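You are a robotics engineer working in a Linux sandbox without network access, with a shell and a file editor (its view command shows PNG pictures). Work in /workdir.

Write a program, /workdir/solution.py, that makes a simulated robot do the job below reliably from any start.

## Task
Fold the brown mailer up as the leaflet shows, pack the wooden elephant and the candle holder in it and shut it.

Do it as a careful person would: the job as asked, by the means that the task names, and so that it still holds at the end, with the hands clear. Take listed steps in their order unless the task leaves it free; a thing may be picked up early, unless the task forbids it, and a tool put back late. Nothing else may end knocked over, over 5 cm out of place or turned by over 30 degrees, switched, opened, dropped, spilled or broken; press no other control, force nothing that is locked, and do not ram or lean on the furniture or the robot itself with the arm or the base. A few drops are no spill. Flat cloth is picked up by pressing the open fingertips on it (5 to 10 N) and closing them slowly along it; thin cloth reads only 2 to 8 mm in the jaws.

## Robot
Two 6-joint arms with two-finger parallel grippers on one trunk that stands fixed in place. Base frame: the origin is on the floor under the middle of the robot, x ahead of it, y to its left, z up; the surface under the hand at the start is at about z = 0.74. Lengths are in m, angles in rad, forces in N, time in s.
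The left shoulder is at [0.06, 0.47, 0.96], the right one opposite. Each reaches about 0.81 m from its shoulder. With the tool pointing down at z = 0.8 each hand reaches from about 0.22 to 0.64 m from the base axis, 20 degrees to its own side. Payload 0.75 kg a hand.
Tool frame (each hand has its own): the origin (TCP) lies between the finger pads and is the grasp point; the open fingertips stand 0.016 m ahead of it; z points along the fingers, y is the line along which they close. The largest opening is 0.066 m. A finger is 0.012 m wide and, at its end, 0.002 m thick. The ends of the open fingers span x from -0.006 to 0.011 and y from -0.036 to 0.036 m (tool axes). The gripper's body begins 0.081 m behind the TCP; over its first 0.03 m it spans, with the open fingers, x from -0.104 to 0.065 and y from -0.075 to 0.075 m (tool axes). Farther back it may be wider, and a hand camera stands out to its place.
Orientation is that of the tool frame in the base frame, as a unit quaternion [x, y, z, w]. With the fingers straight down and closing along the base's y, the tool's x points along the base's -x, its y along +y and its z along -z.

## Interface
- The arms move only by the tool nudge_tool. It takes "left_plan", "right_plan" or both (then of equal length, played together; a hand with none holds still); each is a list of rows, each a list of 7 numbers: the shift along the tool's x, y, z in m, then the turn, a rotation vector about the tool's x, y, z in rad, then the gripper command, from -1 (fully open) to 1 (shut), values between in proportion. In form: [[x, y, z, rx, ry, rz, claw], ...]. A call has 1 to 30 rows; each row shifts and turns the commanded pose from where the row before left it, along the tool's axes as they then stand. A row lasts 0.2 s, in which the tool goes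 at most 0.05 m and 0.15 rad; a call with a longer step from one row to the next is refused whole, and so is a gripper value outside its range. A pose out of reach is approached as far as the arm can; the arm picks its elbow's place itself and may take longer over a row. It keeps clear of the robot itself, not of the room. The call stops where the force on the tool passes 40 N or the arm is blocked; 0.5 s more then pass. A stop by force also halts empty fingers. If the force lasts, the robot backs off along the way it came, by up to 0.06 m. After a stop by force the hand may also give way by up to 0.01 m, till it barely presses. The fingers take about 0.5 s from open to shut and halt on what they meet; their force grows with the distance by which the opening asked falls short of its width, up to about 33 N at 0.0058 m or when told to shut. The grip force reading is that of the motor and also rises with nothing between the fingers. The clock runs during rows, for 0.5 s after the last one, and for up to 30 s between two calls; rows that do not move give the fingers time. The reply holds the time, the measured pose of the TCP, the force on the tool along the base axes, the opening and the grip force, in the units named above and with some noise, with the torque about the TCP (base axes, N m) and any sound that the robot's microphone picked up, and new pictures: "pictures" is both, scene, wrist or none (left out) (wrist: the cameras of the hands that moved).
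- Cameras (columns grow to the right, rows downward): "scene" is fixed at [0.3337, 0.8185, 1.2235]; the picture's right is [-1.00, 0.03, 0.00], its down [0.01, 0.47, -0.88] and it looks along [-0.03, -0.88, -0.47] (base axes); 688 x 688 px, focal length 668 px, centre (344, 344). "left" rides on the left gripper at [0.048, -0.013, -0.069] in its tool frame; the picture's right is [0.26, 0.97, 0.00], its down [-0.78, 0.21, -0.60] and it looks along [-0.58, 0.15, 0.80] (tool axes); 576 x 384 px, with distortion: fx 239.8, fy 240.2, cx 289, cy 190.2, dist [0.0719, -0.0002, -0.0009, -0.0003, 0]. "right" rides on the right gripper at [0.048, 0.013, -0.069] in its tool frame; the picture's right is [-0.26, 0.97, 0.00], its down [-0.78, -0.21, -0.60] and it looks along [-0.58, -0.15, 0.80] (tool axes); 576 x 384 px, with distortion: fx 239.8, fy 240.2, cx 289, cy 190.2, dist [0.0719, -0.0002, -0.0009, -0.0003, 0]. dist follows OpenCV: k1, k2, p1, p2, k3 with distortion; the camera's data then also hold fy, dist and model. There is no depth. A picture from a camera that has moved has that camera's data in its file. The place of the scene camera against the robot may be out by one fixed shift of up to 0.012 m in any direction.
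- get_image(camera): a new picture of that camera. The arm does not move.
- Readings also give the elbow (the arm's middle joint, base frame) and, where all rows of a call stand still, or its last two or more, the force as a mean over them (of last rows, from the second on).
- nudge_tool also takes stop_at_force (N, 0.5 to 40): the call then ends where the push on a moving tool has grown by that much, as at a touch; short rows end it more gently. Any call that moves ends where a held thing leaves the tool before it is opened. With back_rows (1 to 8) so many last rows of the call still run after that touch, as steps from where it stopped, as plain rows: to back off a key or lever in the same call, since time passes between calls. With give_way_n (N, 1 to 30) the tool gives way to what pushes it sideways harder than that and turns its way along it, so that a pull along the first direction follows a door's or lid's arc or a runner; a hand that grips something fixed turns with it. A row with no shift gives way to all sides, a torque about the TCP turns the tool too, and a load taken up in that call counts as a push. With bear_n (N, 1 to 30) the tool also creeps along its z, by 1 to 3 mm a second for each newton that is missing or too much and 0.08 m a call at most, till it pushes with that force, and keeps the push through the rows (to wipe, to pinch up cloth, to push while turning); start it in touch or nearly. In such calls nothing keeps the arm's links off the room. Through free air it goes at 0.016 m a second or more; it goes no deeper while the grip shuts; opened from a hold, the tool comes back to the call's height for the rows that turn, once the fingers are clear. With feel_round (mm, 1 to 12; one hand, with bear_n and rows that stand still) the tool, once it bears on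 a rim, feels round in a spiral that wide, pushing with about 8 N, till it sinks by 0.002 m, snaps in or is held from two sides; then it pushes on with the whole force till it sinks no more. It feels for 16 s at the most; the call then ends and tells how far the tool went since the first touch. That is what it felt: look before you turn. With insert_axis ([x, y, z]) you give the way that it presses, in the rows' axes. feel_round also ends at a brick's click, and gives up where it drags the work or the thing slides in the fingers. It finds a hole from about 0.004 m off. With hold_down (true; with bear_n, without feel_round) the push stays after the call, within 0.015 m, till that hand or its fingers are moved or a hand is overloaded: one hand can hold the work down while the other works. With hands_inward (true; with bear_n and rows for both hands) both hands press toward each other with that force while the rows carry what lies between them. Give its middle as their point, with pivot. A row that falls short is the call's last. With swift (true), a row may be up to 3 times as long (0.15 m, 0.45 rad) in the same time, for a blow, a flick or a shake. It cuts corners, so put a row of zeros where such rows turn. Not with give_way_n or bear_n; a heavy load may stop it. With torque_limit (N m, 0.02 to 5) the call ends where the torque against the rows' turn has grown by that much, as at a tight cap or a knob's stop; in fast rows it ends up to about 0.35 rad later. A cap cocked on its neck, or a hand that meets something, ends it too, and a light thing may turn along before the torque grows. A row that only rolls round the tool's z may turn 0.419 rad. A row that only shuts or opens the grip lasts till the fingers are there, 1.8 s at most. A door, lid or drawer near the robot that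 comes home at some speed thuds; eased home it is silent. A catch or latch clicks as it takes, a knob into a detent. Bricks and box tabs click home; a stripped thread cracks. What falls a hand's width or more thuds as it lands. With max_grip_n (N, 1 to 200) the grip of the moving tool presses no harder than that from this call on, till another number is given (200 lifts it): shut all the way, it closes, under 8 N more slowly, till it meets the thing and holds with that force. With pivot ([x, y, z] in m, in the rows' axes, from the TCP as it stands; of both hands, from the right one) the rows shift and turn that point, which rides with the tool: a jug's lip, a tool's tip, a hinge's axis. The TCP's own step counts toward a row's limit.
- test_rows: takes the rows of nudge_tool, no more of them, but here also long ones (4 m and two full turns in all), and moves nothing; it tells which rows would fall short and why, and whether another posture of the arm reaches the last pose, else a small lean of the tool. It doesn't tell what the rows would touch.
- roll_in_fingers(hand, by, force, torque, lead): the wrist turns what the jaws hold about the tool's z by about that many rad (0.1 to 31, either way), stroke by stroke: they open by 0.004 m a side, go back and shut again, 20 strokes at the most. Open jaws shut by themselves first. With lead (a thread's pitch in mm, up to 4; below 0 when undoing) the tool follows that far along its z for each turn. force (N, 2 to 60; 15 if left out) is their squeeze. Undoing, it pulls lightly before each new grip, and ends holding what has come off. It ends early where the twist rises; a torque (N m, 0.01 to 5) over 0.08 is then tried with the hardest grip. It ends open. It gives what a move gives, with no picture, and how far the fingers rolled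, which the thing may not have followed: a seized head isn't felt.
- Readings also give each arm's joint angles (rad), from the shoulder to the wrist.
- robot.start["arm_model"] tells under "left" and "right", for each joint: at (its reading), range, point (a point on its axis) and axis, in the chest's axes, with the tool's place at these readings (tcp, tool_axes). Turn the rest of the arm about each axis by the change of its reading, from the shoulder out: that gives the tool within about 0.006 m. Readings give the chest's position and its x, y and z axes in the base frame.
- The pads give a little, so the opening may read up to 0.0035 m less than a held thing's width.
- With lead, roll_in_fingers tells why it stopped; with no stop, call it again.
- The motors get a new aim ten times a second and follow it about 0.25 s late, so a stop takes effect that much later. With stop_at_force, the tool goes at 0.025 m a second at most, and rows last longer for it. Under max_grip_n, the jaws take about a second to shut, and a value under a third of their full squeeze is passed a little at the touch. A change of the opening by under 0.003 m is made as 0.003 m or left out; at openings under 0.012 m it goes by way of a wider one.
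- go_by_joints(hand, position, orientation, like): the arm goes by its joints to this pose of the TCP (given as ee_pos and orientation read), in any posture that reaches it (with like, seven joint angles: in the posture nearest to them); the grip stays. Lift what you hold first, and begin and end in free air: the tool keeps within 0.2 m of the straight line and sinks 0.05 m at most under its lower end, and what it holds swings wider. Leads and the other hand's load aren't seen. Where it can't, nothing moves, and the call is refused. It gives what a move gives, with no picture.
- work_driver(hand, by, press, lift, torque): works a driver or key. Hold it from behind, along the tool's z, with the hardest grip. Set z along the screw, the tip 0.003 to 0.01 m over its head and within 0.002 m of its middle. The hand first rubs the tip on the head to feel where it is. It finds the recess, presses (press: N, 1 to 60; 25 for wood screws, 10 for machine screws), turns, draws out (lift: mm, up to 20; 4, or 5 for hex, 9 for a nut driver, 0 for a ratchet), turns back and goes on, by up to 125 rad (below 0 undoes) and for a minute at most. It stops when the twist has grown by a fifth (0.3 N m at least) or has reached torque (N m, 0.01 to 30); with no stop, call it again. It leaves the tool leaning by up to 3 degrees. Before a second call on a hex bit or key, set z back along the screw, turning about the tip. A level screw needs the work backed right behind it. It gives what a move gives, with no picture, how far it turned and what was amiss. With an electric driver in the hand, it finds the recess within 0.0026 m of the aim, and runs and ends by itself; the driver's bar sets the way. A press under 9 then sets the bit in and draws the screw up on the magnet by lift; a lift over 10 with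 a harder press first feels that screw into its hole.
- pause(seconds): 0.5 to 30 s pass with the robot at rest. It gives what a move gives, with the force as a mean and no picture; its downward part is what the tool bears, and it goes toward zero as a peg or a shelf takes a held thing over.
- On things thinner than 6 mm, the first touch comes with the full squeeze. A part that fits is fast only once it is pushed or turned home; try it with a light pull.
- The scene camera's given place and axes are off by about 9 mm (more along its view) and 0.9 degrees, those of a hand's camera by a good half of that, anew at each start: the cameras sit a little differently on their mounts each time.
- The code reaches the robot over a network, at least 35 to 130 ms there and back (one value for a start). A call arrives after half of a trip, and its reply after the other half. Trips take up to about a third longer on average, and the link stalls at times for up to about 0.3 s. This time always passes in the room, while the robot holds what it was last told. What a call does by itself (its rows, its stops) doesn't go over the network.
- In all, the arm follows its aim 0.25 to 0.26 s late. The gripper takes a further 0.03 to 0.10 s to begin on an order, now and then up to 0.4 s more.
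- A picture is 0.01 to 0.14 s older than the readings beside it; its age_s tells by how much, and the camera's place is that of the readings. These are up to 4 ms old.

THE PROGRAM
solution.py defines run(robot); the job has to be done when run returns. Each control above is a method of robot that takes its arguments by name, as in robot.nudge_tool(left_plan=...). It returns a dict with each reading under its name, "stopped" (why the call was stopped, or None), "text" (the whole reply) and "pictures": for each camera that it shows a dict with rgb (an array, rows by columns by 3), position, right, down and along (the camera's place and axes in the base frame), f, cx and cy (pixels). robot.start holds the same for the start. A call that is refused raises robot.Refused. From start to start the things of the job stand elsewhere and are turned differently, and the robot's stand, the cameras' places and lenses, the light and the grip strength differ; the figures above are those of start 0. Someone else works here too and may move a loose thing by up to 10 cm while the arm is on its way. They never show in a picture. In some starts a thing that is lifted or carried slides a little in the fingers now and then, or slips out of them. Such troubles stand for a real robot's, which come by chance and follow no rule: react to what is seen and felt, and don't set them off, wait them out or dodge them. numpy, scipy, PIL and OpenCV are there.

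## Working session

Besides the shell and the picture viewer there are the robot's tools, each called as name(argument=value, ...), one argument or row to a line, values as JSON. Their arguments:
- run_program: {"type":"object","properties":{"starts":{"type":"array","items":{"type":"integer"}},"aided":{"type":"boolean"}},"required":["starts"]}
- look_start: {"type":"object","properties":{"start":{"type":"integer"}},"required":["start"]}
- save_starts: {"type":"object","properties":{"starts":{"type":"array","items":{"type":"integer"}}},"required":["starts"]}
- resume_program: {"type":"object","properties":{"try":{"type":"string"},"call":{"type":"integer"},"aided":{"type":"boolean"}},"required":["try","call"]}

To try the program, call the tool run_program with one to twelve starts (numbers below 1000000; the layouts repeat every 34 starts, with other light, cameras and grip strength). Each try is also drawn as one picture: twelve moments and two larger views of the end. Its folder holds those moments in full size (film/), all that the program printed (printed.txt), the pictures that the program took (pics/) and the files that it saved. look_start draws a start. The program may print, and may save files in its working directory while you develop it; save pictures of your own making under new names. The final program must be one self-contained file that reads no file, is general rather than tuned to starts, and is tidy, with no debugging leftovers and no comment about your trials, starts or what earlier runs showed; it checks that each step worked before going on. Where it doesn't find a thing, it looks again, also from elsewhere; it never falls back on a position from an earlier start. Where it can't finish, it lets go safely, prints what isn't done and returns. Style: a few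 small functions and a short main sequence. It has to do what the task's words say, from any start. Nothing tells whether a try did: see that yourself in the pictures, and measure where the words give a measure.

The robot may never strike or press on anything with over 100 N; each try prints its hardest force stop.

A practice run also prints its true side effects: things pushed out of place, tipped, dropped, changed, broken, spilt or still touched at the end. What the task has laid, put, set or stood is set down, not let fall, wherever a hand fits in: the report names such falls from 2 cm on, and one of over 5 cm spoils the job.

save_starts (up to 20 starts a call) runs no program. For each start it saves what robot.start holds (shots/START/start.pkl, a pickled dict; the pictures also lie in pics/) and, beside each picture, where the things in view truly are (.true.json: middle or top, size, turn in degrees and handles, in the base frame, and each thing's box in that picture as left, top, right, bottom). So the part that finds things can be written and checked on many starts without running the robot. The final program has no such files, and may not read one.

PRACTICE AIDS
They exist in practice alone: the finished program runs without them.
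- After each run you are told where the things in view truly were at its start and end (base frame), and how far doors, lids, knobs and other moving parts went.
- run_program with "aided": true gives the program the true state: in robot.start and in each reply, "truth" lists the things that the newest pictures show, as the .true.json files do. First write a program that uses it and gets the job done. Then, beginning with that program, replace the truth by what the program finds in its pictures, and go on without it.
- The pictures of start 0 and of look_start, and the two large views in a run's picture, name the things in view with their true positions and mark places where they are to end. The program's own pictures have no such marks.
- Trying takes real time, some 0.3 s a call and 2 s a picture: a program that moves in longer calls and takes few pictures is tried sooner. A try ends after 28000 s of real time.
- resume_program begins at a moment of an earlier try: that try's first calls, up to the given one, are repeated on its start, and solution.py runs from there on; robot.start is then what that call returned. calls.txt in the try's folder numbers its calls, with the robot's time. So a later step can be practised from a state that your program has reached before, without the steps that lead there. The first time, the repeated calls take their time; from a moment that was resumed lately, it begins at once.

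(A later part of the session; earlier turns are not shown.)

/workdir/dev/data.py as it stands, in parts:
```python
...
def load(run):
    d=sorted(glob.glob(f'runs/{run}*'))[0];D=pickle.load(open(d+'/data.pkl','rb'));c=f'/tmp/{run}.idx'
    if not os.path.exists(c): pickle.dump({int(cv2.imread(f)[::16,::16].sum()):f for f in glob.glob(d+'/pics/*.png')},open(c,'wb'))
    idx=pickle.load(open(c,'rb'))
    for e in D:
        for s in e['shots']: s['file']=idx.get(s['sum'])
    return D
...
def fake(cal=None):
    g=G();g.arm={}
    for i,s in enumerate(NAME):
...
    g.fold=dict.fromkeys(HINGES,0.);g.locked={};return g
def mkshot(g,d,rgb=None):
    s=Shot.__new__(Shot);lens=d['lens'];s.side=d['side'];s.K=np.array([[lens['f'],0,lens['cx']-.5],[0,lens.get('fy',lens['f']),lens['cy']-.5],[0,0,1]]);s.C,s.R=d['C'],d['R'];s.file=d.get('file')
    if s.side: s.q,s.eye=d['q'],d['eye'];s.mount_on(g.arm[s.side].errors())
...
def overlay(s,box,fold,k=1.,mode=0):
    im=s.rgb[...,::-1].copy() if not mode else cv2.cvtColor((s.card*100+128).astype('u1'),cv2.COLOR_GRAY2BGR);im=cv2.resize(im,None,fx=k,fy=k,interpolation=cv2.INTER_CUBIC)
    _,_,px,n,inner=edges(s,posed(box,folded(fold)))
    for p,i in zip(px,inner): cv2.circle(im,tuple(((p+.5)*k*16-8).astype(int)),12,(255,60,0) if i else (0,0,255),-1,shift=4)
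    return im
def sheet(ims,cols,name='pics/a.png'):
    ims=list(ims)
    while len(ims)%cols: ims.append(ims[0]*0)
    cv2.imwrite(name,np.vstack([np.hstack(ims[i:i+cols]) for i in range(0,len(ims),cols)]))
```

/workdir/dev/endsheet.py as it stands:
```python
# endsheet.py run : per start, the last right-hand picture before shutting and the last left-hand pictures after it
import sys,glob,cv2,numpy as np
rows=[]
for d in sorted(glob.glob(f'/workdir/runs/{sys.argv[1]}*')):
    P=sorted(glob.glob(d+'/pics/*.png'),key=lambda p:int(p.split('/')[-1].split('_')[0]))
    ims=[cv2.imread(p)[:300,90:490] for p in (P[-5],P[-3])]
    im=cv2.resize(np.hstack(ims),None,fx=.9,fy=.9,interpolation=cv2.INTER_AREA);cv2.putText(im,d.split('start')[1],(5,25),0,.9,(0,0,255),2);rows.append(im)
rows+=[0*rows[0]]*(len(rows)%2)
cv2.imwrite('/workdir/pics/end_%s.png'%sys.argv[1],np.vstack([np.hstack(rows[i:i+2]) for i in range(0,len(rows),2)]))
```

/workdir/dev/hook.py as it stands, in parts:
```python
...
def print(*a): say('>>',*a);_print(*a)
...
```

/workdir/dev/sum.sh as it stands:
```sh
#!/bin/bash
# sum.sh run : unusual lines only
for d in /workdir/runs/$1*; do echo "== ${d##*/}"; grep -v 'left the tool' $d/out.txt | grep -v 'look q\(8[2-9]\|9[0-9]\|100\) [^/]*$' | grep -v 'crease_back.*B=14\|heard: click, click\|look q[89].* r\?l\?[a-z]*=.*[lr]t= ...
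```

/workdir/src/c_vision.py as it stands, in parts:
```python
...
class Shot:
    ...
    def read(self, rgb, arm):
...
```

run_program(
  starts=[147,144,1032,1075,1056,150],
  aided=true,
)

```text
start 147: the program ran to its end; ended at 1373 s after 787 calls; force stops 0; side effects: none; picture: runs/124_start147/film.png
truly, at the start (base frame, m): brown mailer middle [0.303, -0.074, 0.741], turned -111.0 degrees; wooden elephant middle [0.358, 0.246, 0.748], turned -144.0 degrees; brown mailer inside top [0.307, -0.075, 0.743], turned -111.0 degrees; candle holder middle [0.381, -0.321, 0.75], turned -85.0 degrees; brown mailer left wall top middle [0.359, 0.074, 0.741], turned to 0.0 degrees (shut 90.0, open 0.0); brown mailer left inner wall middle [0.371, 0.105, 0.741], turned to 0.0 degrees (shut 90.0, open 0.0); brown mailer left outer wall middle [0.347, 0.042, 0.741], turned to -0.0 degrees (shut 90.0, open 0.0); brown mailer left front ear middle [0.262, 0.066, 0.741], turned to -0.0 degrees (shut 90.0, open 0.0); brown mailer left back ear middle [0.427, 0.003, 0.741], turned to 0.0 degrees (shut 90.0, open 0.0); brown mailer right back ear middle [0.344, -0.214, 0.741], turned to 0.0 degrees (shut 90.0, open 0.0); brown mailer right lid wing middle [0.432, -0.235, 0.741], turned to 0.0 degrees (shut 90.0, open 0.0); brown mailer right wall top middle [0.247, -0.221, 0.741], turned to 0.0 degrees (shut 90.0, open 0.0); brown mailer right outer wall middle [0.259, -0.19, 0.741], turned to -0.0 degrees (shut 90.0, open 0.0); brown mailer right inner wall middle [0.235, -0.252, 0.741], turned to 0.0 degrees (shut 90.0, open 0.0); brown mailer front wall middle [0.22, -0.042, 0.741], turned to 0.0 degrees (shut 90.0, open 0.0); brown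 mailer back wall middle [0.387, -0.106, 0.741], turned to -0.0 degrees (shut 90.0, open 0.0)
truly, at the end (base frame, m): brown mailer middle [0.359, -0.004, 0.741], turned -93.0 degrees; brown mailer right wall top middle [0.355, -0.095, 0.803], turned to 87.6 degrees (shut 90.0, open 0.0); brown mailer left wall top middle [0.363, 0.086, 0.803], turned to 87.6 degrees (shut 90.0, open 0.0); brown mailer right outer wall middle [0.355, -0.098, 0.772], turned to 89.6 degrees (shut 90.0, open 0.0); brown mailer right inner wall middle [0.355, -0.091, 0.773], turned to 91.7 degrees (shut 90.0, open 0.0); brown mailer lid middle [0.36, -0.004, 0.8], turned to 91.5 degrees (shut 90.0, open 0.0); brown mailer left lid wing middle [0.363, 0.076, 0.778], turned to 93.1 degrees (shut 90.0, open 0.0); brown mailer left outer wall middle [0.363, 0.089, 0.772], turned to 89.6 degrees (shut 90.0, open 0.0); brown mailer left inner wall middle [0.363, 0.082, 0.773], turned to 91.7 degrees (shut 90.0, open 0.0); brown mailer back wall middle [0.417, -0.007, 0.772], turned to 90.8 degrees (shut 90.0, open 0.0); brown mailer front wall middle [0.3, -0.002, 0.772], turned to 89.4 degrees (shut 90.0, open 0.0); brown mailer tuck flap middle [0.303, -0.002, 0.771], turned to 88.1 degrees (shut 90.0, open 0.0)
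truly, parts that move: brown mailer left wall top turns from 90 (shut) to 0 (open) degrees: 0 at the start, -0.1 to 99.1 on the way, 87.6 at the end; brown mailer left inner wall turns from 90 (shut) to 0 (open) degrees: 0 at the start, 0 to 110.1 on the way, 91.7 at the end; brown mailer left outer wall turns from 90 (shut) to 0 (open) degrees: -0 at the start, -0 to 90.4 on the way, 89.6 at the end; brown mailer left front ear turns from 90 (shut) to 0 (open) degrees: -0 at the start, -0 to 150.7 on the way, 89.5 at the end; brown mailer left back ear turns from 90 (shut) to 0 (open) degrees: 0 at the start, -54.7 to 169.8 on the way, 89.5 at the end; brown mailer right back ear turns from 90 (shut) to 0 (open) degrees: 0 at the start, -54.7 to 172 on the way, 89.5 at the end; brown mailer right lid wing turns from 90 (shut) to 0 (open) degrees: 0 at the start, -0.9 to 160.7 on the way, 94.2 at the end; brown mailer right wall top turns from 90 (shut) to 0 (open) degrees: 0 at the start, -0.5 to 98.9 on the way, 87.6 at the end
The mailer is folded, packed and shut.

start 144: the program ran to its end; ended at 1334 s after 784 calls; force stops 0; side effects: none; picture: runs/124_start144/film.png
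truly, at the start (base frame, m): brown mailer middle [0.256, 0.086, 0.741], turned -67.0 degrees; wooden elephant middle [0.306, 0.4, 0.748], turned 175.0 degrees; brown mailer inside top [0.26, 0.087, 0.743], turned -67.0 degrees; candle holder middle [0.328, -0.244, 0.75], turned -83.0 degrees; brown mailer right wall top middle [0.318, -0.059, 0.741], turned to 0.0 degrees (shut 90.0, open 0.0); brown mailer right outer wall middle [0.305, -0.028, 0.741], turned to -0.0 degrees (shut 90.0, open 0.0); brown mailer right inner wall middle [0.331, -0.09, 0.741], turned to 0.0 degrees (shut 90.0, open 0.0); brown mailer left lid wing middle [0.379, 0.252, 0.741], turned to 0.0 degrees (shut 90.0, open 0.0); brown mailer right back ear middle [0.383, 0.013, 0.741], turned to 0.0 degrees (shut 90.0, open 0.0); brown mailer left back ear middle [0.292, 0.227, 0.741], turned to 0.0 degrees (shut 90.0, open 0.0); brown mailer right front ear middle [0.22, -0.056, 0.741], turned to -0.0 degrees (shut 90.0, open 0.0); brown mailer right lid wing middle [0.461, 0.059, 0.741], turned to 0.0 degrees (shut 90.0, open 0.0); brown mailer back wall middle [0.339, 0.121, 0.741], turned to -0.0 degrees (shut 90.0, open 0.0); brown mailer left inner wall middle [0.181, 0.262, 0.741], turned to 0.0 degrees (shut 90.0, open 0.0); brown mailer left wall top middle [0.194, 0.231, 0.741], turned to 0.0 degrees (shut 90.0, open 0.0); brown mailer lid middle [0.419, 0.155, 0.741], turned to -0.0 degrees (shut 90.0, open 0.0)
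truly, at the end (base frame, m): brown mailer middle [0.354, -0.013, 0.741], turned -95.0 degrees; brown mailer right wall top middle [0.347, -0.103, 0.803], turned to 87.7 degrees (shut 90.0, open 0.0); brown mailer left wall top middle [0.361, 0.077, 0.803], turned to 87.4 degrees (shut 90.0, open 0.0); brown mailer right inner wall middle [0.347, -0.099, 0.773], turned to 91.6 degrees (shut 90.0, open 0.0); brown mailer left lid wing middle [0.361, 0.067, 0.778], turned to 94.0 degrees (shut 90.0, open 0.0); brown mailer left outer wall middle [0.361, 0.08, 0.772], turned to 89.6 degrees (shut 90.0, open 0.0); brown mailer left inner wall middle [0.361, 0.073, 0.773], turned to 92.0 degrees (shut 90.0, open 0.0); brown mailer lid middle [0.355, -0.013, 0.8], turned to 91.5 degrees (shut 90.0, open 0.0); brown mailer back wall middle [0.412, -0.018, 0.772], turned to 90.8 degrees (shut 90.0, open 0.0); brown mailer tuck flap middle [0.298, -0.009, 0.771], turned to 88.1 degrees (shut 90.0, open 0.0); brown mailer front wall middle [0.295, -0.009, 0.772], turned to 89.4 degrees (shut 90.0, open 0.0)
truly, parts that move: brown mailer right wall top turns from 90 (shut) to 0 (open) degrees: 0 at the start, -0.4 to 99.2 on the way, 87.7 at the end; brown mailer right outer wall turns from 90 (shut) to 0 (open) degrees: -0 at the start, -0 to 90.4 on the way, 89.5 at the end; brown mailer right inner wall turns from 90 (shut) to 0 (open) degrees: 0 at the start, 0 to 110.1 on the way, 91.6 at the end; brown mailer left lid wing turns from 90 (shut) to 0 (open) degrees: 0 at the start, -21.3 to 160.4 on the way, 94 at the end; brown mailer right back ear turns from 90 (shut) to 0 (open) degrees: 0 at the start, -53.6 to 172 on the way, 89.5 at the end; brown mailer left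 back ear turns from 90 (shut) to 0 (open) degrees: 0 at the start, -53.6 to 168.4 on the way, 89.5 at the end; brown mailer right front ear turns from 90 (shut) to 0 (open) degrees: -0 at the start, -0 to 152.3 on the way, 89.5 at the end; brown mailer right lid wing turns from 90 (shut) to 0 (open) degrees: 0 at the start, -0.1 to 158.9 on the way, 93.2 at the end
set the candle holder aside: the candle holder is not in the fingers
The mailer is folded, packed and shut.

start 1032: the program ran to its end; ended at 1511 s after 871 calls; force stops 0; side effects: none; picture: runs/124_start1032/film.png
truly, at the start (base frame, m): brown mailer middle [0.309, 0.073, 0.741], turned -72.0 degrees; wooden elephant middle [0.295, 0.397, 0.748], turned 111.0 degrees; brown mailer inside top [0.313, 0.075, 0.743], turned -72.0 degrees; candle holder middle [0.306, -0.282, 0.75], turned -96.0 degrees; brown mailer right wall top middle [0.358, -0.077, 0.741], turned to 0.0 degrees (shut 90.0, open 0.0); brown mailer right outer wall middle [0.347, -0.045, 0.741], turned to -0.0 degrees (shut 90.0, open 0.0); brown mailer right inner wall middle [0.368, -0.109, 0.741], turned to 0.0 degrees (shut 90.0, open 0.0); brown mailer right front ear middle [0.261, -0.064, 0.741], turned to -0.0 degrees (shut 90.0, open 0.0); brown mailer right back ear middle [0.429, -0.01, 0.741], turned to 0.0 degrees (shut 90.0, open 0.0); brown mailer front wall middle [0.224, 0.046, 0.741], turned to 0.0 degrees (shut 90.0, open 0.0); brown mailer back wall middle [0.395, 0.101, 0.741], turned to -0.0 degrees (shut 90.0, open 0.0); brown mailer right lid wing middle [0.511, 0.028, 0.741], turned to 0.0 degrees (shut 90.0, open 0.0); brown mailer left lid wing middle [0.447, 0.227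, 0.741], turned to 0.0 degrees (shut 90.0, open 0.0); brown mailer left back ear middle [0.358, 0.211, 0.741], turned to 0.0 degrees (shut 90.0, open 0.0); brown mailer lid middle [0.478, 0.128, 0.741], turned to -0.0 degrees (shut 90.0, open 0.0); brown mailer left inner wall middle [0.251, 0.255, 0.741], turned to 0.0 degrees (shut 90.0, open 0.0)
truly, at the end (base frame, m): brown mailer middle [0.354, -0.013, 0.741], turned -93.0 degrees; brown mailer right wall top middle [0.349, -0.103, 0.803], turned to 87.0 degrees (shut 90.0, open 0.0); brown mailer left wall top middle [0.358, 0.077, 0.803], turned to 87.4 degrees (shut 90.0, open 0.0); brown mailer right outer wall middle [0.349, -0.106, 0.772], turned to 89.6 degrees (shut 90.0, open 0.0); brown mailer right inner wall middle [0.349, -0.099, 0.773], turned to 92.3 degrees (shut 90.0, open 0.0); brown mailer left lid wing middle [0.358, 0.067, 0.778], turned to 93.9 degrees (shut 90.0, open 0.0); brown mailer left outer wall middle [0.358, 0.08, 0.772], turned to 89.6 degrees (shut 90.0, open 0.0); brown mailer left inner wall middle [0.358, 0.073, 0.773], turned to 91.9 degrees (shut 90.0, open 0.0); brown mailer lid middle [0.354, -0.013, 0.8], turned to 91.5 degrees (shut 90.0, open 0.0); brown mailer back wall middle [0.412, -0.016, 0.772], turned to 90.8 degrees (shut 90.0, open 0.0); brown mailer front wall middle [0.294, -0.01, 0.772], turned to 89.4 degrees (shut 90.0, open 0.0); brown mailer tuck flap middle [0.297, -0.01, 0.771], turned to 88.1 degrees (shut 90.0, open 0.0)
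truly, parts that move: brown mailer right wall top turns from 90 (shut) to 0 (open) degrees: 0 at the start, -0.3 to 99.2 on the way, 87 at the end; brown mailer right outer wall turns from 90 (shut) to 0 (open) degrees: -0 at the start, -0 to 90.4 on the way, 89.6 at the end; brown mailer right inner wall turns from 90 (shut) to 0 (open) degrees: 0 at the start, 0 to 110.8 on the way, 92.3 at the end; brown mailer right front ear turns from 90 (shut) to 0 (open) degrees: -0 at the start, -0 to 151.4 on the way, 89.5 at the end; brown mailer right back ear turns from 90 (shut) to 0 (open) degrees: 0 at the start, -50.3 to 172 on the way, 89.5 at the end; brown mailer front wall turns from 90 (shut) to 0 (open) degrees: 0 at the start, 0 to 95.1 on the way, 89.4 at the end; brown mailer back wall turns from 90 (shut) to 0 (open) degrees: -0 at the start, -0 to 154.7 on the way, 90.8 at the end; brown mailer right lid wing turns from 90 (shut) to 0 (open) degrees: 0 at the start, 0 to 157.2 on the way, 92.2 at the end
The mailer is folded, packed and shut.

start 1075: the program ran to its end; ended at 1414 s after 810 calls; force stops 0; side effects: none; picture: runs/124_start1075/film.png
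truly, at the start (base frame, m): brown mailer middle [0.339, -0.061, 0.741], turned -67.0 degrees; wooden elephant middle [0.398, 0.263, 0.748], turned -174.0 degrees; brown mailer inside top [0.343, -0.059, 0.743], turned -67.0 degrees; candle holder middle [0.431, -0.339, 0.75], turned -94.0 degrees; brown mailer right wall top middle [0.401, -0.206, 0.741], turned to 0.0 degrees (shut 90.0, open 0.0); brown mailer right outer wall middle [0.388, -0.175, 0.741], turned to -0.0 degrees (shut 90.0, open 0.0); brown mailer right inner wall middle [0.414, -0.237, 0.741], turned to 0.0 degrees (shut 90.0, open 0.0); brown mailer right front ear middle [0.304, -0.202, 0.741], turned to -0.0 degrees (shut 90.0, open 0.0); brown mailer right back ear middle [0.466, -0.133, 0.741], turned to 0.0 degrees (shut 90.0, open 0.0); brown mailer left back ear middle [0.375, 0.081, 0.741], turned to 0.0 degrees (shut 90.0, open 0.0); brown mailer left outer wall middle [0.291, 0.053, 0.741], turned to -0.0 degrees (shut 90.0, open 0.0); brown mailer left wall top middle [0.278, 0.085, 0.741], turned to 0.0 degrees (shut 90.0, open 0.0); brown mailer left inner wall middle [0.265, 0.115, 0.741], turned to 0.0 degrees (shut 90.0, open 0.0); brown mailer front wall middle [0.257, -0.096, 0.741], turned to 0.0 degrees (shut 90.0, open 0.0); brown mailer back wall middle [0.422, -0.026, 0.741], turned to -0.0 degrees (shut 90.0, open 0.0); brown mailer left lid wing middle [0.463, 0.105, 0.741], turned to 0.0 degrees (shut 90.0, open 0.0)
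truly, at the end (base frame, m): brown mailer middle [0.354, -0.008, 0.741], turned -94.0 degrees; brown mailer right wall top middle [0.347, -0.097, 0.803], turned to 87.8 degrees (shut 90.0, open 0.0); brown mailer left wall top middle [0.36, 0.082, 0.803], turned to 87.1 degrees (shut 90.0, open 0.0); brown mailer right outer wall middle [0.346, -0.101, 0.772], turned to 89.5 degrees (shut 90.0, open 0.0); brown mailer right inner wall middle [0.347, -0.094, 0.773], turned to 91.6 degrees (shut 90.0, open 0.0); brown mailer left lid wing middle [0.36, 0.073, 0.778], turned to 93.0 degrees (shut 90.0, open 0.0); brown mailer left outer wall middle [0.361, 0.086, 0.772], turned to 89.6 degrees (shut 90.0, open 0.0); brown mailer lid middle [0.354, -0.008, 0.8], turned to 91.5 degrees (shut 90.0, open 0.0); brown mailer left inner wall middle [0.36, 0.079, 0.773], turned to 92.2 degrees (shut 90.0, open 0.0); brown mailer back wall middle [0.412, -0.012, 0.772], turned to 90.8 degrees (shut 90.0, open 0.0); brown mailer front wall middle [0.294, -0.003, 0.772], turned to 89.4 degrees (shut 90.0, open 0.0); brown mailer tuck flap middle [0.297, -0.003, 0.771], turned to 88.1 degrees (shut 90.0, open 0.0)
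truly, parts that move: brown mailer right wall top turns from 90 (shut) to 0 (open) degrees: 0 at the start, -0.3 to 99.1 on the way, 87.8 at the end; brown mailer right outer wall turns from 90 (shut) to 0 (open) degrees: -0 at the start, -0 to 90.4 on the way, 89.5 at the end; brown mailer right inner wall turns from 90 (shut) to 0 (open) degrees: 0 at the start, 0 to 110.4 on the way, 91.6 at the end; brown mailer right front ear turns from 90 (shut) to 0 (open) degrees: -0 at the start, -0 to 153.4 on the way, 89.5 at the end; brown mailer right back ear turns from 90 (shut) to 0 (open) degrees: 0 at the start, -47.2 to 172 on the way, 89.5 at the end; brown mailer left back ear turns from 90 (shut) to 0 (open) degrees: 0 at the start, -47.2 to 167 on the way, 89.5 at the end; brown mailer left outer wall turns from 90 (shut) to 0 (open) degrees: -0 at the start, -0 to 90.4 on the way, 89.6 at the end; brown mailer left wall top turns from 90 (shut) to 0 (open) degrees: 0 at the start, -0.1 to 99.2 on the way, 87.1 at the end
The mailer is folded, packed and shut.

start 1056: the program ran to its end; ended at 1317 s after 762 calls; force stops 0; side effects: none; picture: runs/124_start1056/film.png
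truly, at the start (base frame, m): brown mailer middle [0.241, 0.026, 0.741], turned -72.0 degrees; wooden elephant middle [0.297, 0.448, 0.748], turned 67.0 degrees; brown mailer inside top [0.245, 0.027, 0.743], turned -72.0 degrees; candle holder middle [0.331, -0.235, 0.75], turned -82.0 degrees; brown mailer right outer wall middle [0.279, -0.092, 0.741], turned to -0.0 degrees (shut 90.0, open 0.0); brown mailer right wall top middle [0.289, -0.125, 0.741], turned to 0.0 degrees (shut 90.0, open 0.0); brown mailer right back ear middle [0.36, -0.058, 0.741], turned to 0.0 degrees (shut 90.0, open 0.0); brown mailer right inner wall middle [0.299, -0.156, 0.741], turned to 0.0 degrees (shut 90.0, open 0.0); brown mailer left lid wing middle [0.38, 0.179, 0.741], turned to 0.0 degrees (shut 90.0, open 0.0); brown mailer right front ear middle [0.192, -0.112, 0.741], turned to -0.0 degrees (shut 90.0, open 0.0); brown mailer left back ear middle [0.29, 0.163, 0.741], turned to 0.0 degrees (shut 90.0, open 0.0); brown mailer back wall middle [0.327, 0.053, 0.741], turned to -0.0 degrees (shut 90.0, open 0.0); brown mailer front wall middle [0.156, -0.001, 0.741], turned to 0.0 degrees (shut 90.0, open 0.0); brown mailer left inner wall middle [0.184, 0.208, 0.741], turned to 0.0 degrees (shut 90.0, open 0.0); brown mailer left wall top middle [0.194, 0.176, 0.741], turned to 0.0 degrees (shut 90.0, open 0.0); brown mailer right lid wing middle [0.443, -0.02, 0.741], turned to 0.0 degrees (shut 90.0, open 0.0)
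truly, at the end (base frame, m): brown mailer middle [0.354, -0.01, 0.741], turned -93.0 degrees; brown mailer right wall top middle [0.35, -0.1, 0.803], turned to 87.6 degrees (shut 90.0, open 0.0); brown mailer left wall top middle [0.358, 0.08, 0.803], turned to 88.7 degrees (shut 90.0, open 0.0); brown mailer right inner wall middle [0.35, -0.096, 0.773], turned to 91.7 degrees (shut 90.0, open 0.0); brown mailer left lid wing middle [0.358, 0.07, 0.778], turned to 94.4 degrees (shut 90.0, open 0.0); brown mailer left outer wall middle [0.358, 0.084, 0.772], turned to 89.5 degrees (shut 90.0, open 0.0); brown mailer left inner wall middle [0.358, 0.077, 0.773], turned to 90.6 degrees (shut 90.0, open 0.0); brown mailer lid middle [0.354, -0.01, 0.8], turned to 91.5 degrees (shut 90.0, open 0.0); brown mailer back wall middle [0.412, -0.012, 0.772], turned to 90.8 degrees (shut 90.0, open 0.0); brown mailer front wall middle [0.294, -0.007, 0.772], turned to 89.4 degrees (shut 90.0, open 0.0); brown mailer tuck flap middle [0.298, -0.007, 0.771], turned to 88.1 degrees (shut 90.0, open 0.0); mailer leaflet middle [0.7, 0.121, 0.873], turned -101.0 degrees
truly, parts that move: brown mailer right outer wall turns from 90 (shut) to 0 (open) degrees: -0 at the start, -0 to 90.4 on the way, 89.5 at the end; brown mailer right wall top turns from 90 (shut) to 0 (open) degrees: 0 at the start, -0.5 to 99.1 on the way, 87.6 at the end; brown mailer right back ear turns from 90 (shut) to 0 (open) degrees: 0 at the start, -51.7 to 172 on the way, 89.5 at the end; brown mailer right inner wall turns from 90 (shut) to 0 (open) degrees: 0 at the start, 0 to 110.8 on the way, 91.7 at the end; brown mailer left lid wing turns from 90 (shut) to 0 (open) degrees: 0 at the start,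 -21.4 to 160.1 on the way, 94.4 at the end; brown mailer right front ear turns from 90 (shut) to 0 (open) degrees: -0 at the start, -0 to 150.2 on the way, 89.5 at the end; brown mailer left back ear turns from 90 (shut) to 0 (open) degrees: 0 at the start, -51.7 to 165.6 on the way, 89.5 at the end; brown mailer back wall turns from 90 (shut) to 0 (open) degrees: -0 at the start, -0 to 155 on the way, 90.8 at the end
The mailer is folded, packed and shut.

start 150: the program ran to its end; ended at 1335 s after 784 calls; force stops 0; side effects: none; picture: runs/124_start150/film.png
truly, at the start (base frame, m): brown mailer middle [0.319, -0.108, 0.741], turned -82.0 degrees; wooden elephant middle [0.407, 0.196, 0.748], turned -47.0 degrees; brown mailer inside top [0.323, -0.107, 0.743], turned -82.0 degrees; candle holder middle [0.444, -0.32, 0.75], turned -113.0 degrees; brown mailer right outer wall middle [0.336, -0.231, 0.741], turned to -0.0 degrees (shut 90.0, open 0.0); brown mailer right wall top middle [0.341, -0.264, 0.741], turned to 0.0 degrees (shut 90.0, open 0.0); brown mailer right back ear middle [0.422, -0.211, 0.741], turned to 0.0 degrees (shut 90.0, open 0.0); brown mailer right inner wall middle [0.346, -0.297, 0.741], turned to 0.0 degrees (shut 90.0, open 0.0); brown mailer right front ear middle [0.248, -0.235, 0.741], turned to -0.0 degrees (shut 90.0, open 0.0); brown mailer back wall middle [0.408, -0.096, 0.741], turned to -0.0 degrees (shut 90.0, open 0.0); brown mailer left back ear middle [0.39, 0.019, 0.741], turned to 0.0 degrees (shut 90.0, open 0.0); brown mailer left outer wall middle [0.302, 0.015, 0.741], turned to -0.0 degrees (shut 90.0, open 0.0); brown mailer left wall top middle [0.297, 0.048, 0.741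], turned to 0.0 degrees (shut 90.0, open 0.0); brown mailer right lid wing middle [0.51, -0.187, 0.741], turned to 0.0 degrees (shut 90.0, open 0.0); brown mailer front wall middle [0.231, -0.12, 0.741], turned to 0.0 degrees (shut 90.0, open 0.0); brown mailer left inner wall middle [0.292, 0.081, 0.741], turned to 0.0 degrees (shut 90.0, open 0.0)
truly, at the end (base frame, m): brown mailer middle [0.355, -0.014, 0.741], turned -94.0 degrees; brown mailer right wall top middle [0.349, -0.104, 0.803], turned to 87.3 degrees (shut 90.0, open 0.0); brown mailer left wall top middle [0.362, 0.076, 0.803], turned to 87.4 degrees (shut 90.0, open 0.0); brown mailer right outer wall middle [0.349, -0.107, 0.772], turned to 89.6 degrees (shut 90.0, open 0.0); brown mailer right inner wall middle [0.349, -0.1, 0.773], turned to 92.0 degrees (shut 90.0, open 0.0); brown mailer left lid wing middle [0.362, 0.066, 0.778], turned to 93.6 degrees (shut 90.0, open 0.0); brown mailer left outer wall middle [0.362, 0.079, 0.772], turned to 89.6 degrees (shut 90.0, open 0.0); brown mailer left inner wall middle [0.362, 0.072, 0.773], turned to 92.0 degrees (shut 90.0, open 0.0); brown mailer lid middle [0.356, -0.014, 0.8], turned to 91.5 degrees (shut 90.0, open 0.0); brown mailer back wall middle [0.414, -0.018, 0.772], turned to 90.8 degrees (shut 90.0, open 0.0); brown mailer front wall middle [0.296, -0.01, 0.772], turned to 89.4 degrees (shut 90.0, open 0.0); brown mailer tuck flap middle [0.299, -0.01, 0.771], turned to 88.1 degrees (shut 90.0, open 0.0)
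truly, parts that move: brown mailer right outer wall turns from 90 (shut) to 0 (open) degrees: -0 at the start, -0 to 90.4 on the way, 89.6 at the end; brown mailer right wall top turns from 90 (shut) to 0 (open) degrees: 0 at the start, -0.4 to 99.1 on the way, 87.3 at the end; brown mailer right back ear turns from 90 (shut) to 0 (open) degrees: 0 at the start, -44.9 to 172 on the way, 89.5 at the end; brown mailer right inner wall turns from 90 (shut) to 0 (open) degrees: 0 at the start, 0 to 110.8 on the way, 92 at the end; brown mailer right front ear turns from 90 (shut) to 0 (open) degrees: -0 at the start, -0 to 150.9 on the way, 89.5 at the end; brown mailer back wall turns from 90 (shut) to 0 (open) degrees: -0 at the start, -0 to 153.1 on the way, 90.8 at the end; brown mailer left back ear turns from 90 (shut) to 0 (open) degrees: 0 at the start, -44.9 to 164.2 on the way, 89.5 at the end; brown mailer left outer wall turns from 90 (shut) to 0 (open) degrees: -0 at the start, -0 to 90.8 on the way, 89.6 at the end
The mailer is folded, packed and shut.
```

```bash
cd /workdir && dev/sum.sh 124 && python dev/endsheet.py 124
```

```text
== 124_start1032
cal [0.87] [312.1  73.3  17.9] warp [ 2.8 -0.   0.1] [-0.3  0.5 -0.6  0.  -0.2  2.1] [-0.3  0.3  0.   1.  -1.1 -1. ]
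#106 look q71,55,77,62 313 73 18   lw=17/0
#140 look q72,80 262 1 4   F=7/0 tk=119/0 lw=7/0 rw=9/0
#166 look q81 271 -6 -6   F=7/0 B=1 lw=89/1
#190 look q71,92 256 2 -1   F=7/0
#216 look q90 266 -6 -11   F=6/0 B=1
#240 look q95 256 0 -1   F=6/0
#264 look q77,76 257 0 -1   F=6/0 lw=36/30 rbe=-16/0
#290 look q80 256 -1 -1   F=6/0 B=47 lw=32 rbe=-15/0
#314 look q84 315 1 0   rbe=-13/0
#386 look q94 373 0 0   lfe=23/20
#451 look q97 384 -3 -1   B=77 rbe=81/101
#467 look q96 385 -3 -1   rfe=88 rbe=80/101
#479 look q92 394 -4 -3   F=54 rbe=81/101
#496 look q92 387 0 0   F=89 rbe=82/101
#512 look q85 388 0 0 E[2 0 0]  B=65 lbe=98 rbe=83/101
#528 look q79,78 388 0 0 E[2 0 0]  B=62/65 lfe=88
#542 look q60,54,92 388 0 0   B=88 lw=-4
#871 look q89 357 -14 -3   lid=88/92 tk=79/88
== 124_start1056
cal [0.98] [244.3  27.3  17.9] warp [3.1 2.  0.3] [-0.3  0.4 -0.5 -0.6  0.7 -0.9] [ 0.6  0.1  0.2 -0.7 -2.3  1.7]
#477 look q90 388 2 0   lo=89 lt=90 li=96/91
#762 look q89 357 -6 -2   lid=86/92 tk=78/88
== 124_start1075
cal [0.98] [342.6 -64.   22.7] warp [ 3.5 -3.2 -0.4] [-1.3 -0.1 -0.5  4.8 -0.8 -1. ] [ 0.   0.6 -0.3 -1.6  0.2 -0. ]
#596 look q90 384 -1 0   ro=88 rt=-9/88 ri=-0/92
#810 look q91 357 -11 -4   lid=87/92 tk=81/88
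== 124_start144
cal [0.97] [259.   86.8  23.2] warp [3.  1.2 0.1] [ 0.2  0.   0.1 -1.2 -1.3 -0.3] [-0.7 -0.2  0.5  2.4 -1.6 -2.9]
>> set the candle holder aside: the candle holder is not in the fingers
#784 look q92 357 -11 -4   lid=87/92 tk=84/88
== 124_start147
cal [0.97] [300.5 -77.9 -21.2] warp [-2.1 -4.2 -0.4] [-0.7 -0.  -0.2  2.8  0.9 -0.8] [ 0.9 -0.2 -0.3 -4.4  1.5  1.2]
#549 look q91 386 0 0   rfe=80/87 ro=50 rt=50
#787 look q88 356 -9 -3   lid=86/92 tk=79/88
== 124_start150
cal [0.98] [ 321.6 -105.3    8. ] warp [2.4 2.7 0. ] [ 1.   0.2 -0.6 -3.7 -0.2 -1.8] [-0.2  0.2 -0.   0.6 -0.3 -3.1]
#784 look q90 357 -11 -4   lid=87/92 tk=83/88
```

View /workdir/pics/end_124.png

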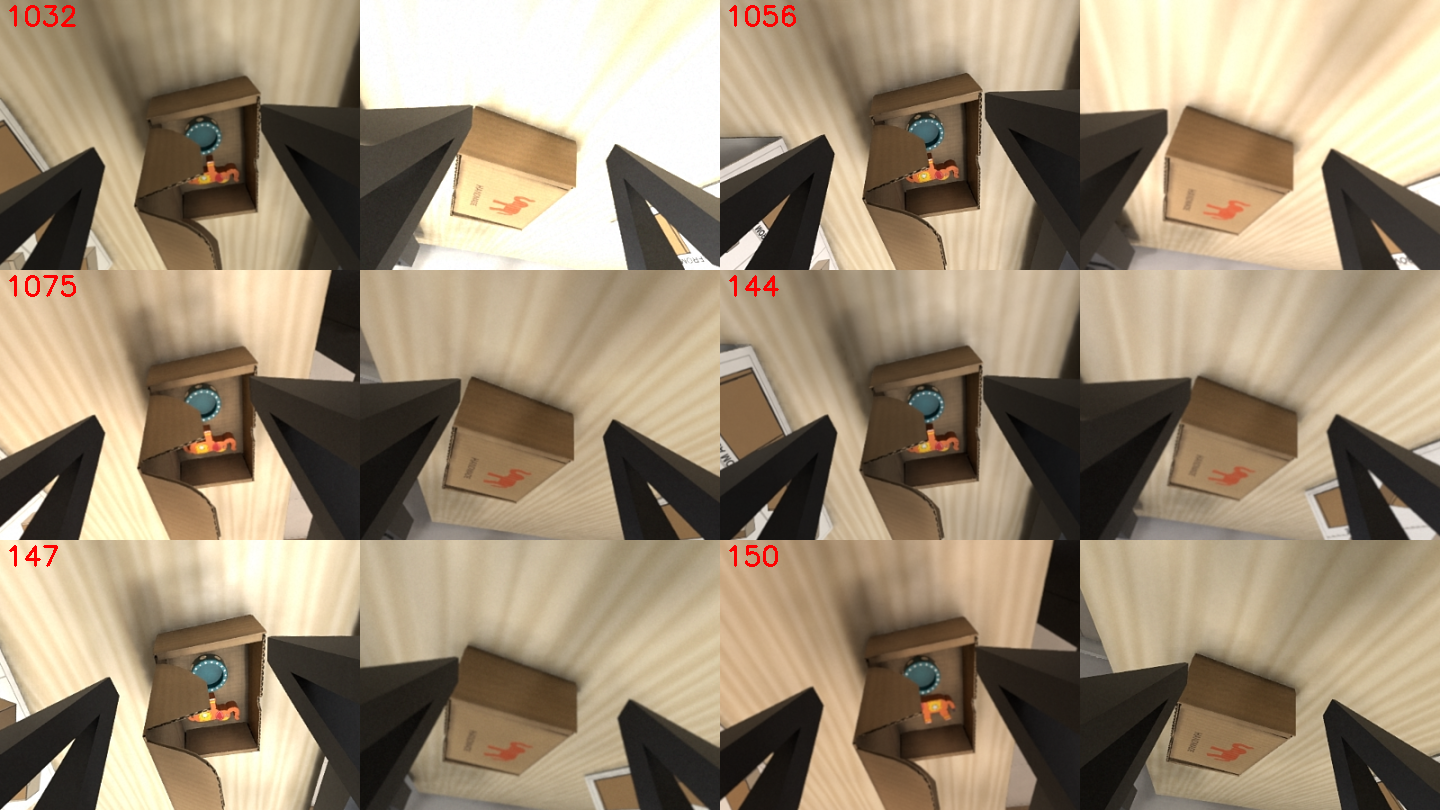

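```bash
cd /workdir && cat dev/vislog.py && ls runs/124_start1032 runs/124_start1032/pics | head -80; cat runs/124_start1032/out.txt | cut -c1-170 | head -70
```

```text
_init=Shot.__init__;TAKEN=[]
def init(s,g,side):
    _init(s,g,side);lens=g.reply['pictures'][NAME.get(side,'scene')];d={k:v for k,v in s.__dict__.items() if k in('C','R','q','eye','side')};d['lens']={k:v for k,v in lens.items() if k!='rgb'};d['sum']=int(lens['rgb'][::16,::16].sum());TAKEN.append(d);s.d=d;s.g=g
Shot.__init__=init
_survey,_look,_sight,_fit=survey,look,sight,fit_edges;Q=[]
def fit_edges(*a):
    Q.append(_fit(*a));return Q[-1]
def survey(g):
    g.seen=truth(g.reply);TAKEN.clear();Q.clear();g.warp=np.zeros(3)
    try: _survey(g)
    finally:
        T=dict(g.seen);DATA.append(dict(kind='survey',shots=list(TAKEN),T=T,n=g.n))
        if T: box0=true_box(T,g.fold);g.warp=np.r_[0,0,g.box[2]-box0[2]];g.warp[:2]=g.box[:2]-mine(g,box0)[:2]
        say('cal',np.round(Q,2),(g.box*[1000,1000,57.3]).round(1),'warp',(g.warp*[1000,1000,57.3]).round(1),*[np.degrees(g.arm[s].offset).round(1) for s in NAME]);keep(g,'cal')
def look(g,expected=None):
    g.seen={};TAKEN.clear();Q.clear();box,old=g.box,dict(g.fold)
    try: _look(g,expected)
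    finally:
        T=dict(g.seen);w=expected or {};tf={**g.fold,**{k:T[k]['now'] for k in HINGES if k in T}}
        DATA.append(dict(kind='look',shots=list(TAKEN),T=T,n=g.n,watched=w,prior=(box,old),post=(g.box,dict(g.fold)),holder=g.holder))
        e=((g.box-mine(g,true_box(T,tf)))*[1000,1000,57.3]).round().astype(int) if 'brown mailer' in T else ''
        say(f'#{g.n} look','q'+','.join('%.0f'%(q*100) for q in Q),*(g.box*[1000,1000,57.3]).round().astype(int),f'E{e}' if len(e) and abs(e).max()>1 else '','tilt %d'%T['brown mailer']['tilt'] if T.get('brown mailer',{}).get('tilt',0)>1 else '',
            *[f'{SHORT[k]}={v:.0f}'+(f'/{tf[k]:.0f}' if abs(v-tf[k])>2.5 else '') for k,v in g.fold.items() if abs(v-tf[k])>6 or k in w and(abs(v-old[k])>2 or k==next(iter(w)))]);keep(g,'look')
def sight(shot,thing,least=.5):
    r=_sight(shot,thing,least);g=shot.g;t=getattr(g,'seen',{}).get(thing.name);DATA.append(dict(kind='thing',name=thing.name,shots=[shot.d],T=dict(getattr(g,'seen',{})),n=g.n,least=least))
    e=None if r is None or not t else np.r_[(r[0]-mine(g,t['centre'][:2]))*1000,(thing is ELEPHANT)*((r[1]-t['yaw']+90)%180-90)].round()
    bad=least>.3 and (r is None or e is not None and abs(e).max()>6)
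    (say if bad else lambda *a:_print(*a,file=ALL))(f'#{g.n} sight',thing.name[:6],shot.side,r and r[0].round(3),'err',e);return r
STAGES=((STAGES[0][0],survey),)+STAGES[1:]
runs/124_start1032:
all.txt
calls.txt
data.pkl
film
film.png
log.pkl
out.txt
pics
printed.txt
solution.py

runs/124_start1032/pics:
000_left.json
000_left.png
000_right.json
000_right.png
000_scene.json
000_scene.png
007_left.json
007_left.png
010_left.json
010_left.png
014_left.json
014_left.png
017_left.json
017_left.png
020_left.json
020_left.png
024_left.json
024_left.png
027_left.json
027_left.png
031_left.json
031_left.png
034_left.json
034_left.png
038_left.json
038_left.png
044_right.json
044_right.png
047_right.json
047_right.png
051_right.json
051_right.png
054_right.json
054_right.png
057_right.json
057_right.png
061_right.json
061_right.png
064_right.json
064_right.png
068_right.json
068_right.png
071_right.json
071_right.png
075_right.json
075_right.png
081_right.json
081_right.png
088_right.json
088_right.png
102_left.json
102_left.png
106_right.json
106_right.png
111_left.json
111_left.png
115_left.json
115_left.png
119_right.json
119_right.png
123_right.json
123_right.png
129_right.json
129_right.png
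135_left.json
135_left.png
156_left.json
cal [0.87] [312.1  73.3  17.9] warp [ 2.8 -0.   0.1] [-0.3  0.5 -0.6  0.  -0.2  2.1] [-0.3  0.3  0.   1.  -1.1 -1. ]
#106 look q71,55,77,62 313 73 18   lw=17/0
#140 look q72,80 262 1 4   F=7/0 tk=119/0 lw=7/0 rw=9/0
#166 look q81 271 -6 -6   F=7/0 B=1 lw=89/1
#190 look q71,92 256 2 -1   F=7/0
#216 look q90 266 -6 -11   F=6/0 B=1
#240 look q95 256 0 -1   F=6/0
#264 look q77,76 257 0 -1   F=6/0 lw=36/30 rbe=-16/0
#290 look q80 256 -1 -1   F=6/0 B=47 lw=32 rbe=-15/0
#314 look q84 315 1 0   rbe=-13/0
#322 crease_back:1033 |l e[15 -5 26] F[ 7  4 25] w0  || B=142 lbe=-9 rbe=-9
#338 look q95 315 2 0   B=89 lbe=-24 rbe=-25
#362 look q95 373 -1 0  
#386 look q94 373 0 0   lfe=23/20
#417 look q96 373 1 0   F=54
#422 take_front:905 |l e[0 0 0] F[-2  3 -1] w13 stopped in row 7 (left hand): the held thing left the tool; the commanded pose is now the measured one || F=66
#435 look q96 384 -3 -1   F=90
#451 look q97 384 -3 -1   B=77 rbe=81/101
#467 look q96 385 -3 -1   rfe=88 rbe=80/101
#479 look q92 394 -4 -3   F=54 rbe=81/101
#496 look q92 387 0 0   F=89 rbe=82/101
#512 look q85 388 0 0 E[2 0 0]  B=65 lbe=98 rbe=83/101
#528 look q79,78 388 0 0 E[2 0 0]  B=62/65 lfe=88
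#542 look q60,54,92 388 0 0   B=88 lw=-4
#560 look q88 388 -1 0   lo=50 lt=43
#571 roll_side:1163 |l e[-2  0  0] F[-1  1  1] w17 stopped in row 4 (left hand): the held thing left the tool; the commanded pose is now the measured one || F=85 lbe=90 l
#575 roll_side:1167 |l e[0 0 1] F[-6  5 17] w9 heard: click, click || lt=81 li=100
#589 look q89 389 -2 -1   lo=89 lt=93/88 li=94
#602 look q91 388 -2 -1   F=90
#616 look q94 384 -2 0   F=90
#634 look q88 382 -1 0   ro=50 rt=50
#643 roll_side:1167 |r e[-1  0  1] F[-4 -5 14] w9 heard: click, click || rt=81 ri=100
#657 look q89 384 0 0   ro=82 rt=96/87 ri=90
#670 look q87 384 1 0   F=90
#699 look q83 384 0 0  
#727 look q87 383 2 0  
#741 look q84 359 -1 0   F=90
#759 look q88 360 0 1   rw=91
#772 look q86 361 0 1   F=90
#786 look q89 361 1 0   F=90
#804 look q86 362 1 0   tk=58
#822 look q89 363 0 0   lw=92
#835 look q89 362 0 0   F=90
#843 tuck_in:1397 |l e[-1  1  3] F[-2  2  1] w41 stopped in row 14 (left hand): the held thing left the tool; the commanded pose is now the measured one || lid=43 tk=122
#845 tuck_in:1398 |l e[17  1 33] F[-1  2  0] w40 stopped in row 1 (left hand): the held thing left the tool; the commanded pose is now the measured one || lid=48
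#871 look q89 357 -14 -3   lid=88/92 tk=79/88
>> The mailer is folded, packed and shut.
real time 1545 sim [1511.0]
```

```bash
cd /workdir && cat dev/resurvey.py; cat dev/relook.py; cat dev/masks.py; cat dev/data.py
```

```text
# resurvey.py run ... : the survey and the sightings, offline
exec(open('/workdir/dev/data.py').read())
from multiprocessing import Pool
def one(r):
    D=load(r);e=D[0];g=fake();tb=true_box(e['T'],g.fold);S=[mkshot(g,d) for d in e['shots'][:20]]
    g.box=shift_to_fit(S,scan_table(S[:2]+S[10:12],g.fold),g.fold,.01);q=fit_edges(g,S,np.zeros(len(HINGES)),1,(30,25,20,15,10,6,4,3,3))
    g.warp=np.r_[0,0,g.box[2]-tb[2]];g.warp[:2]=g.box[:2]-mine(g,tb)[:2]
    o=f'{r} q{q:.2f} warp {(g.warp*[1000,1000,57.3]).round(1)} '+' '.join(str((np.array(x)*100).round().astype(int)) for s in NAME for x in(g.arm[s].tints,g.arm[s].surpluses))+'\n    '+' '.join(str(np.degrees(g.arm[s].offset).round(1)) for s in NAME)
    for x in D[1:]:
        if x['kind']=='thing':
            t=[t for t in THINGS if t.name==x['name']][0];s=mkshot(g,x['shots'][0]);v=sight(s,t,x['least']);T=e['T'][t.name]
            o+=f"\n    {t.name[:6]} {s.side} "+str(v and np.r_[(v[0]-mine(g,T['centre'][:2]))*1000,(t is ELEPHANT)*((v[1]-T['yaw']+90)%180-90)].round())
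    k=int(np.median(S[10].rgb)>np.median(S[0].rgb))*10
    for s in S: s.mount_on(g.arm[s.side].errors())
    return o,[overlay(S[k+i],g.box,g.fold,.66,1) for i in(0,1,2,5)]
R=Pool(4).map(one,sys.argv[1:])
for o,_ in R: print(o)
sheet([i for _,I in R for i in I],4)
# relook.py run:n ... : replays look() offline on the saved pictures of that look (as many as it asks for and were taken)
exec(open('/workdir/dev/feat.py').read().replace("if __name__=='__main__':\n  ims","if 0:\n  ims"))
class Out(Exception): pass
def replay(g,e,tb,tf,before,show=True):
    pool=[mkshot(g,d) for d in e['shots']];Q=[]
    def sf(g,side,*views):
        if len(pool)<len(views): raise Out
        return [pool.pop(0) for _ in views]
    fe=fit_edges
    def f(*a): Q.append(fe(*a));return Q[-1]
    globals().update(shoot_from=sf,fit_edges=f)
    g.locked={k:0 for sd in NAME if before[part(sd,INNER)]>80 for k in(FRONT,BACK,*[part(sd,x) for x in(OUTER,TOP,INNER,FRONT_EAR,BACK_EAR)])}
    g.box,g.fold,g.holder=e['prior'][0],dict(e['prior'][1]),e['holder'];t=time.time();end=''
    try: look(g,e['watched'])
    except (Out,Unfinished) as x: end=type(x).__name__
    globals().update(fit_edges=fe)
    bad=[f"{SHORT[k]}{'*'*(k in e['watched'])}={g.fold[k]:.0f}/{tf[k]:.0f}" for k in HINGES if abs(g.fold[k]-tf[k])>(5 if k in e['watched'] else 8) and k in e['T'] and k not in g.locked]
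    if show or bad or end or len(Q)>1: print(e['n'],np.round(Q,2),end,((g.box-tb)*[1000,1000,57.3]).round(1),*bad,'%.0fs'%(time.time()-t))
if __name__=='__main__':
  for a in sys.argv[1:]:
    run,_,n=a.partition(':');print('==',a)
    for c in cases(run):
        if not n or c[1]['n']==int(n): replay(*c,show=bool(n))
exec(open('/workdir/dev/feat.py').read().replace("if __name__=='__main__':\n  ims","if 0:\n  ims"))
W=[]
for run in sys.argv[1].split(','):
    for g,e,box,fold,_ in cases(run):
        for i,d in enumerate(e['shots']):
            if not d['file']: continue
            s=mkshot(g,d);m=mask_of(s,box,fold);x=s.cast(np.dstack(np.mgrid[:384,:576][::-1]),0)[...,0]
            ins=(cv2.erode(m,np.ones((9,9)))>0)&(s.known>0);out=(cv2.dilate(m,np.ones((11,11)))==0)&(cv2.dilate(m,np.ones((61,61)))>0)&(s.known>0)&s.on_table&(x<.52)&(x>.2)
            if ins.sum()>500 and out.sum()>500: W.append((round(float(min(s.card[ins].mean(),-s.card[out].mean())),2),run,e['n'],i,round(float(s.card[ins].mean()),2),round(float(s.card[out].mean()),2),d['file']))
W.sort();print(len(W),np.percentile([w[0] for w in W],[1,5,25,50]));[print(*w[1:6],w[6][-22:]) for w in W[:8]]
# loads a run's data.pkl and attaches the pictures
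import sys,os,pickle,json,glob,numpy as np
os.chdir('/workdir');exec(''.join(open(f'src/{f}.py').read() for f in('a_rig','b_model','c_vision','d_steps')))
np.set_printoptions(precision=2,suppress=True,linewidth=200)
_h=open('dev/hook.py').read();exec(_h[_h.index('SHORT='):_h.index('_call=Rig')]);exec(_h[_h.index('def foldline'):_h.index('_run=run')])
def load(run):
    d=sorted(glob.glob(f'runs/{run}*'))[0];D=pickle.load(open(d+'/data.pkl','rb'));c=f'/tmp/{run}.idx'
    if not os.path.exists(c): pickle.dump({int(cv2.imread(f)[::16,::16].sum()):f for f in glob.glob(d+'/pics/*.png')},open(c,'wb'))
    idx=pickle.load(open(c,'rb'))
    for e in D:
        for s in e['shots']: s['file']=idx.get(s['sum'])
    return D
import time
class G: pass
def fake(cal=None):
    g=G();g.arm={}
    for i,s in enumerate(NAME):
        a=Arm.__new__(Arm);a.side=s;a.offset,a.seat,a.mount=np.zeros((3,6));a.gap=66;a.tints=[];a.surpluses=[];a.q=np.zeros(6);a.way=Way(0,0,0,0);g.arm[s]=a
    g.fold=dict.fromkeys(HINGES,0.);g.locked={};return g
def mkshot(g,d,rgb=None):
    s=Shot.__new__(Shot);lens=d['lens'];s.side=d['side'];s.K=np.array([[lens['f'],0,lens['cx']-.5],[0,lens.get('fy',lens['f']),lens['cy']-.5],[0,0,1]]);s.C,s.R=d['C'],d['R'];s.file=d.get('file')
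    if s.side: s.q,s.eye=d['q'],d['eye'];s.mount_on(g.arm[s.side].errors())
    s.rgb=cv2.undistort(cv2.imread(d['file'])[...,::-1].copy() if rgb is None else rgb,s.K,np.array(lens.get('dist',np.zeros(5)),float));s.read(s.rgb,g.arm[s.side]);return s
def overlay(s,box,fold,k=1.,mode=0):
    im=s.rgb[...,::-1].copy() if not mode else cv2.cvtColor((s.card*100+128).astype('u1'),cv2.COLOR_GRAY2BGR);im=cv2.resize(im,None,fx=k,fy=k,interpolation=cv2.INTER_CUBIC)
    _,_,px,n,inner=edges(s,posed(box,folded(fold)))
    for p,i in zip(px,inner): cv2.circle(im,tuple(((p+.5)*k*16-8).astype(int)),12,(255,60,0) if i else (0,0,255),-1,shift=4)
    return im
def sheet(ims,cols,name='pics/a.png'):
    ims=list(ims)
    while len(ims)%cols: ims.append(ims[0]*0)
    cv2.imwrite(name,np.vstack([np.hstack(ims[i:i+cols]) for i in range(0,len(ims),cols)]))
```

```bash
cd /workdir && cat > dev/seq.py <<'P'
# seq.py run n ... : masks of the looks n, with the tint history replayed in order
exec(open('/workdir/dev/data.py').read())
run=sys.argv[1];want=[int(a) for a in sys.argv[2:]];D=load(run);g=fake();ims=[];seen=set()
for e in D:
    for d in e['shots']:
        if d['sum'] in seen or not d['file']: continue
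        seen.add(d['sum']);C,R=d['C'],d['R'];s=mkshot(g,d);s.C,s.R=C,R
        if e['n'] in want and e['kind']=='look':
            ims+=[overlay(s,*e['post'],.62,0),overlay(s,*e['post'],.62,1)];a=g.arm[s.side];print(e['n'],s.side,np.round([a.tints[-1],median_low(a.tints),a.surpluses[-1],median_low(a.surpluses)],3))
    if e['n']>=max(want): break
sheet(ims,4)
P
python dev/seq.py 124_start1032 106 140
```

```text
106 1 [0.09 0.09 0.11 0.11]
106 -1 [0.1  0.1  0.13 0.13]
106 1 [0.08 0.09 0.12 0.11]
106 1 [0.09 0.09 0.11 0.11]
106 -1 [0.1  0.1  0.12 0.13]
106 -1 [0.1  0.1  0.13 0.13]
140 1 [0.09 0.09 0.11 0.11]
140 -1 [0.1  0.1  0.13 0.13]
```

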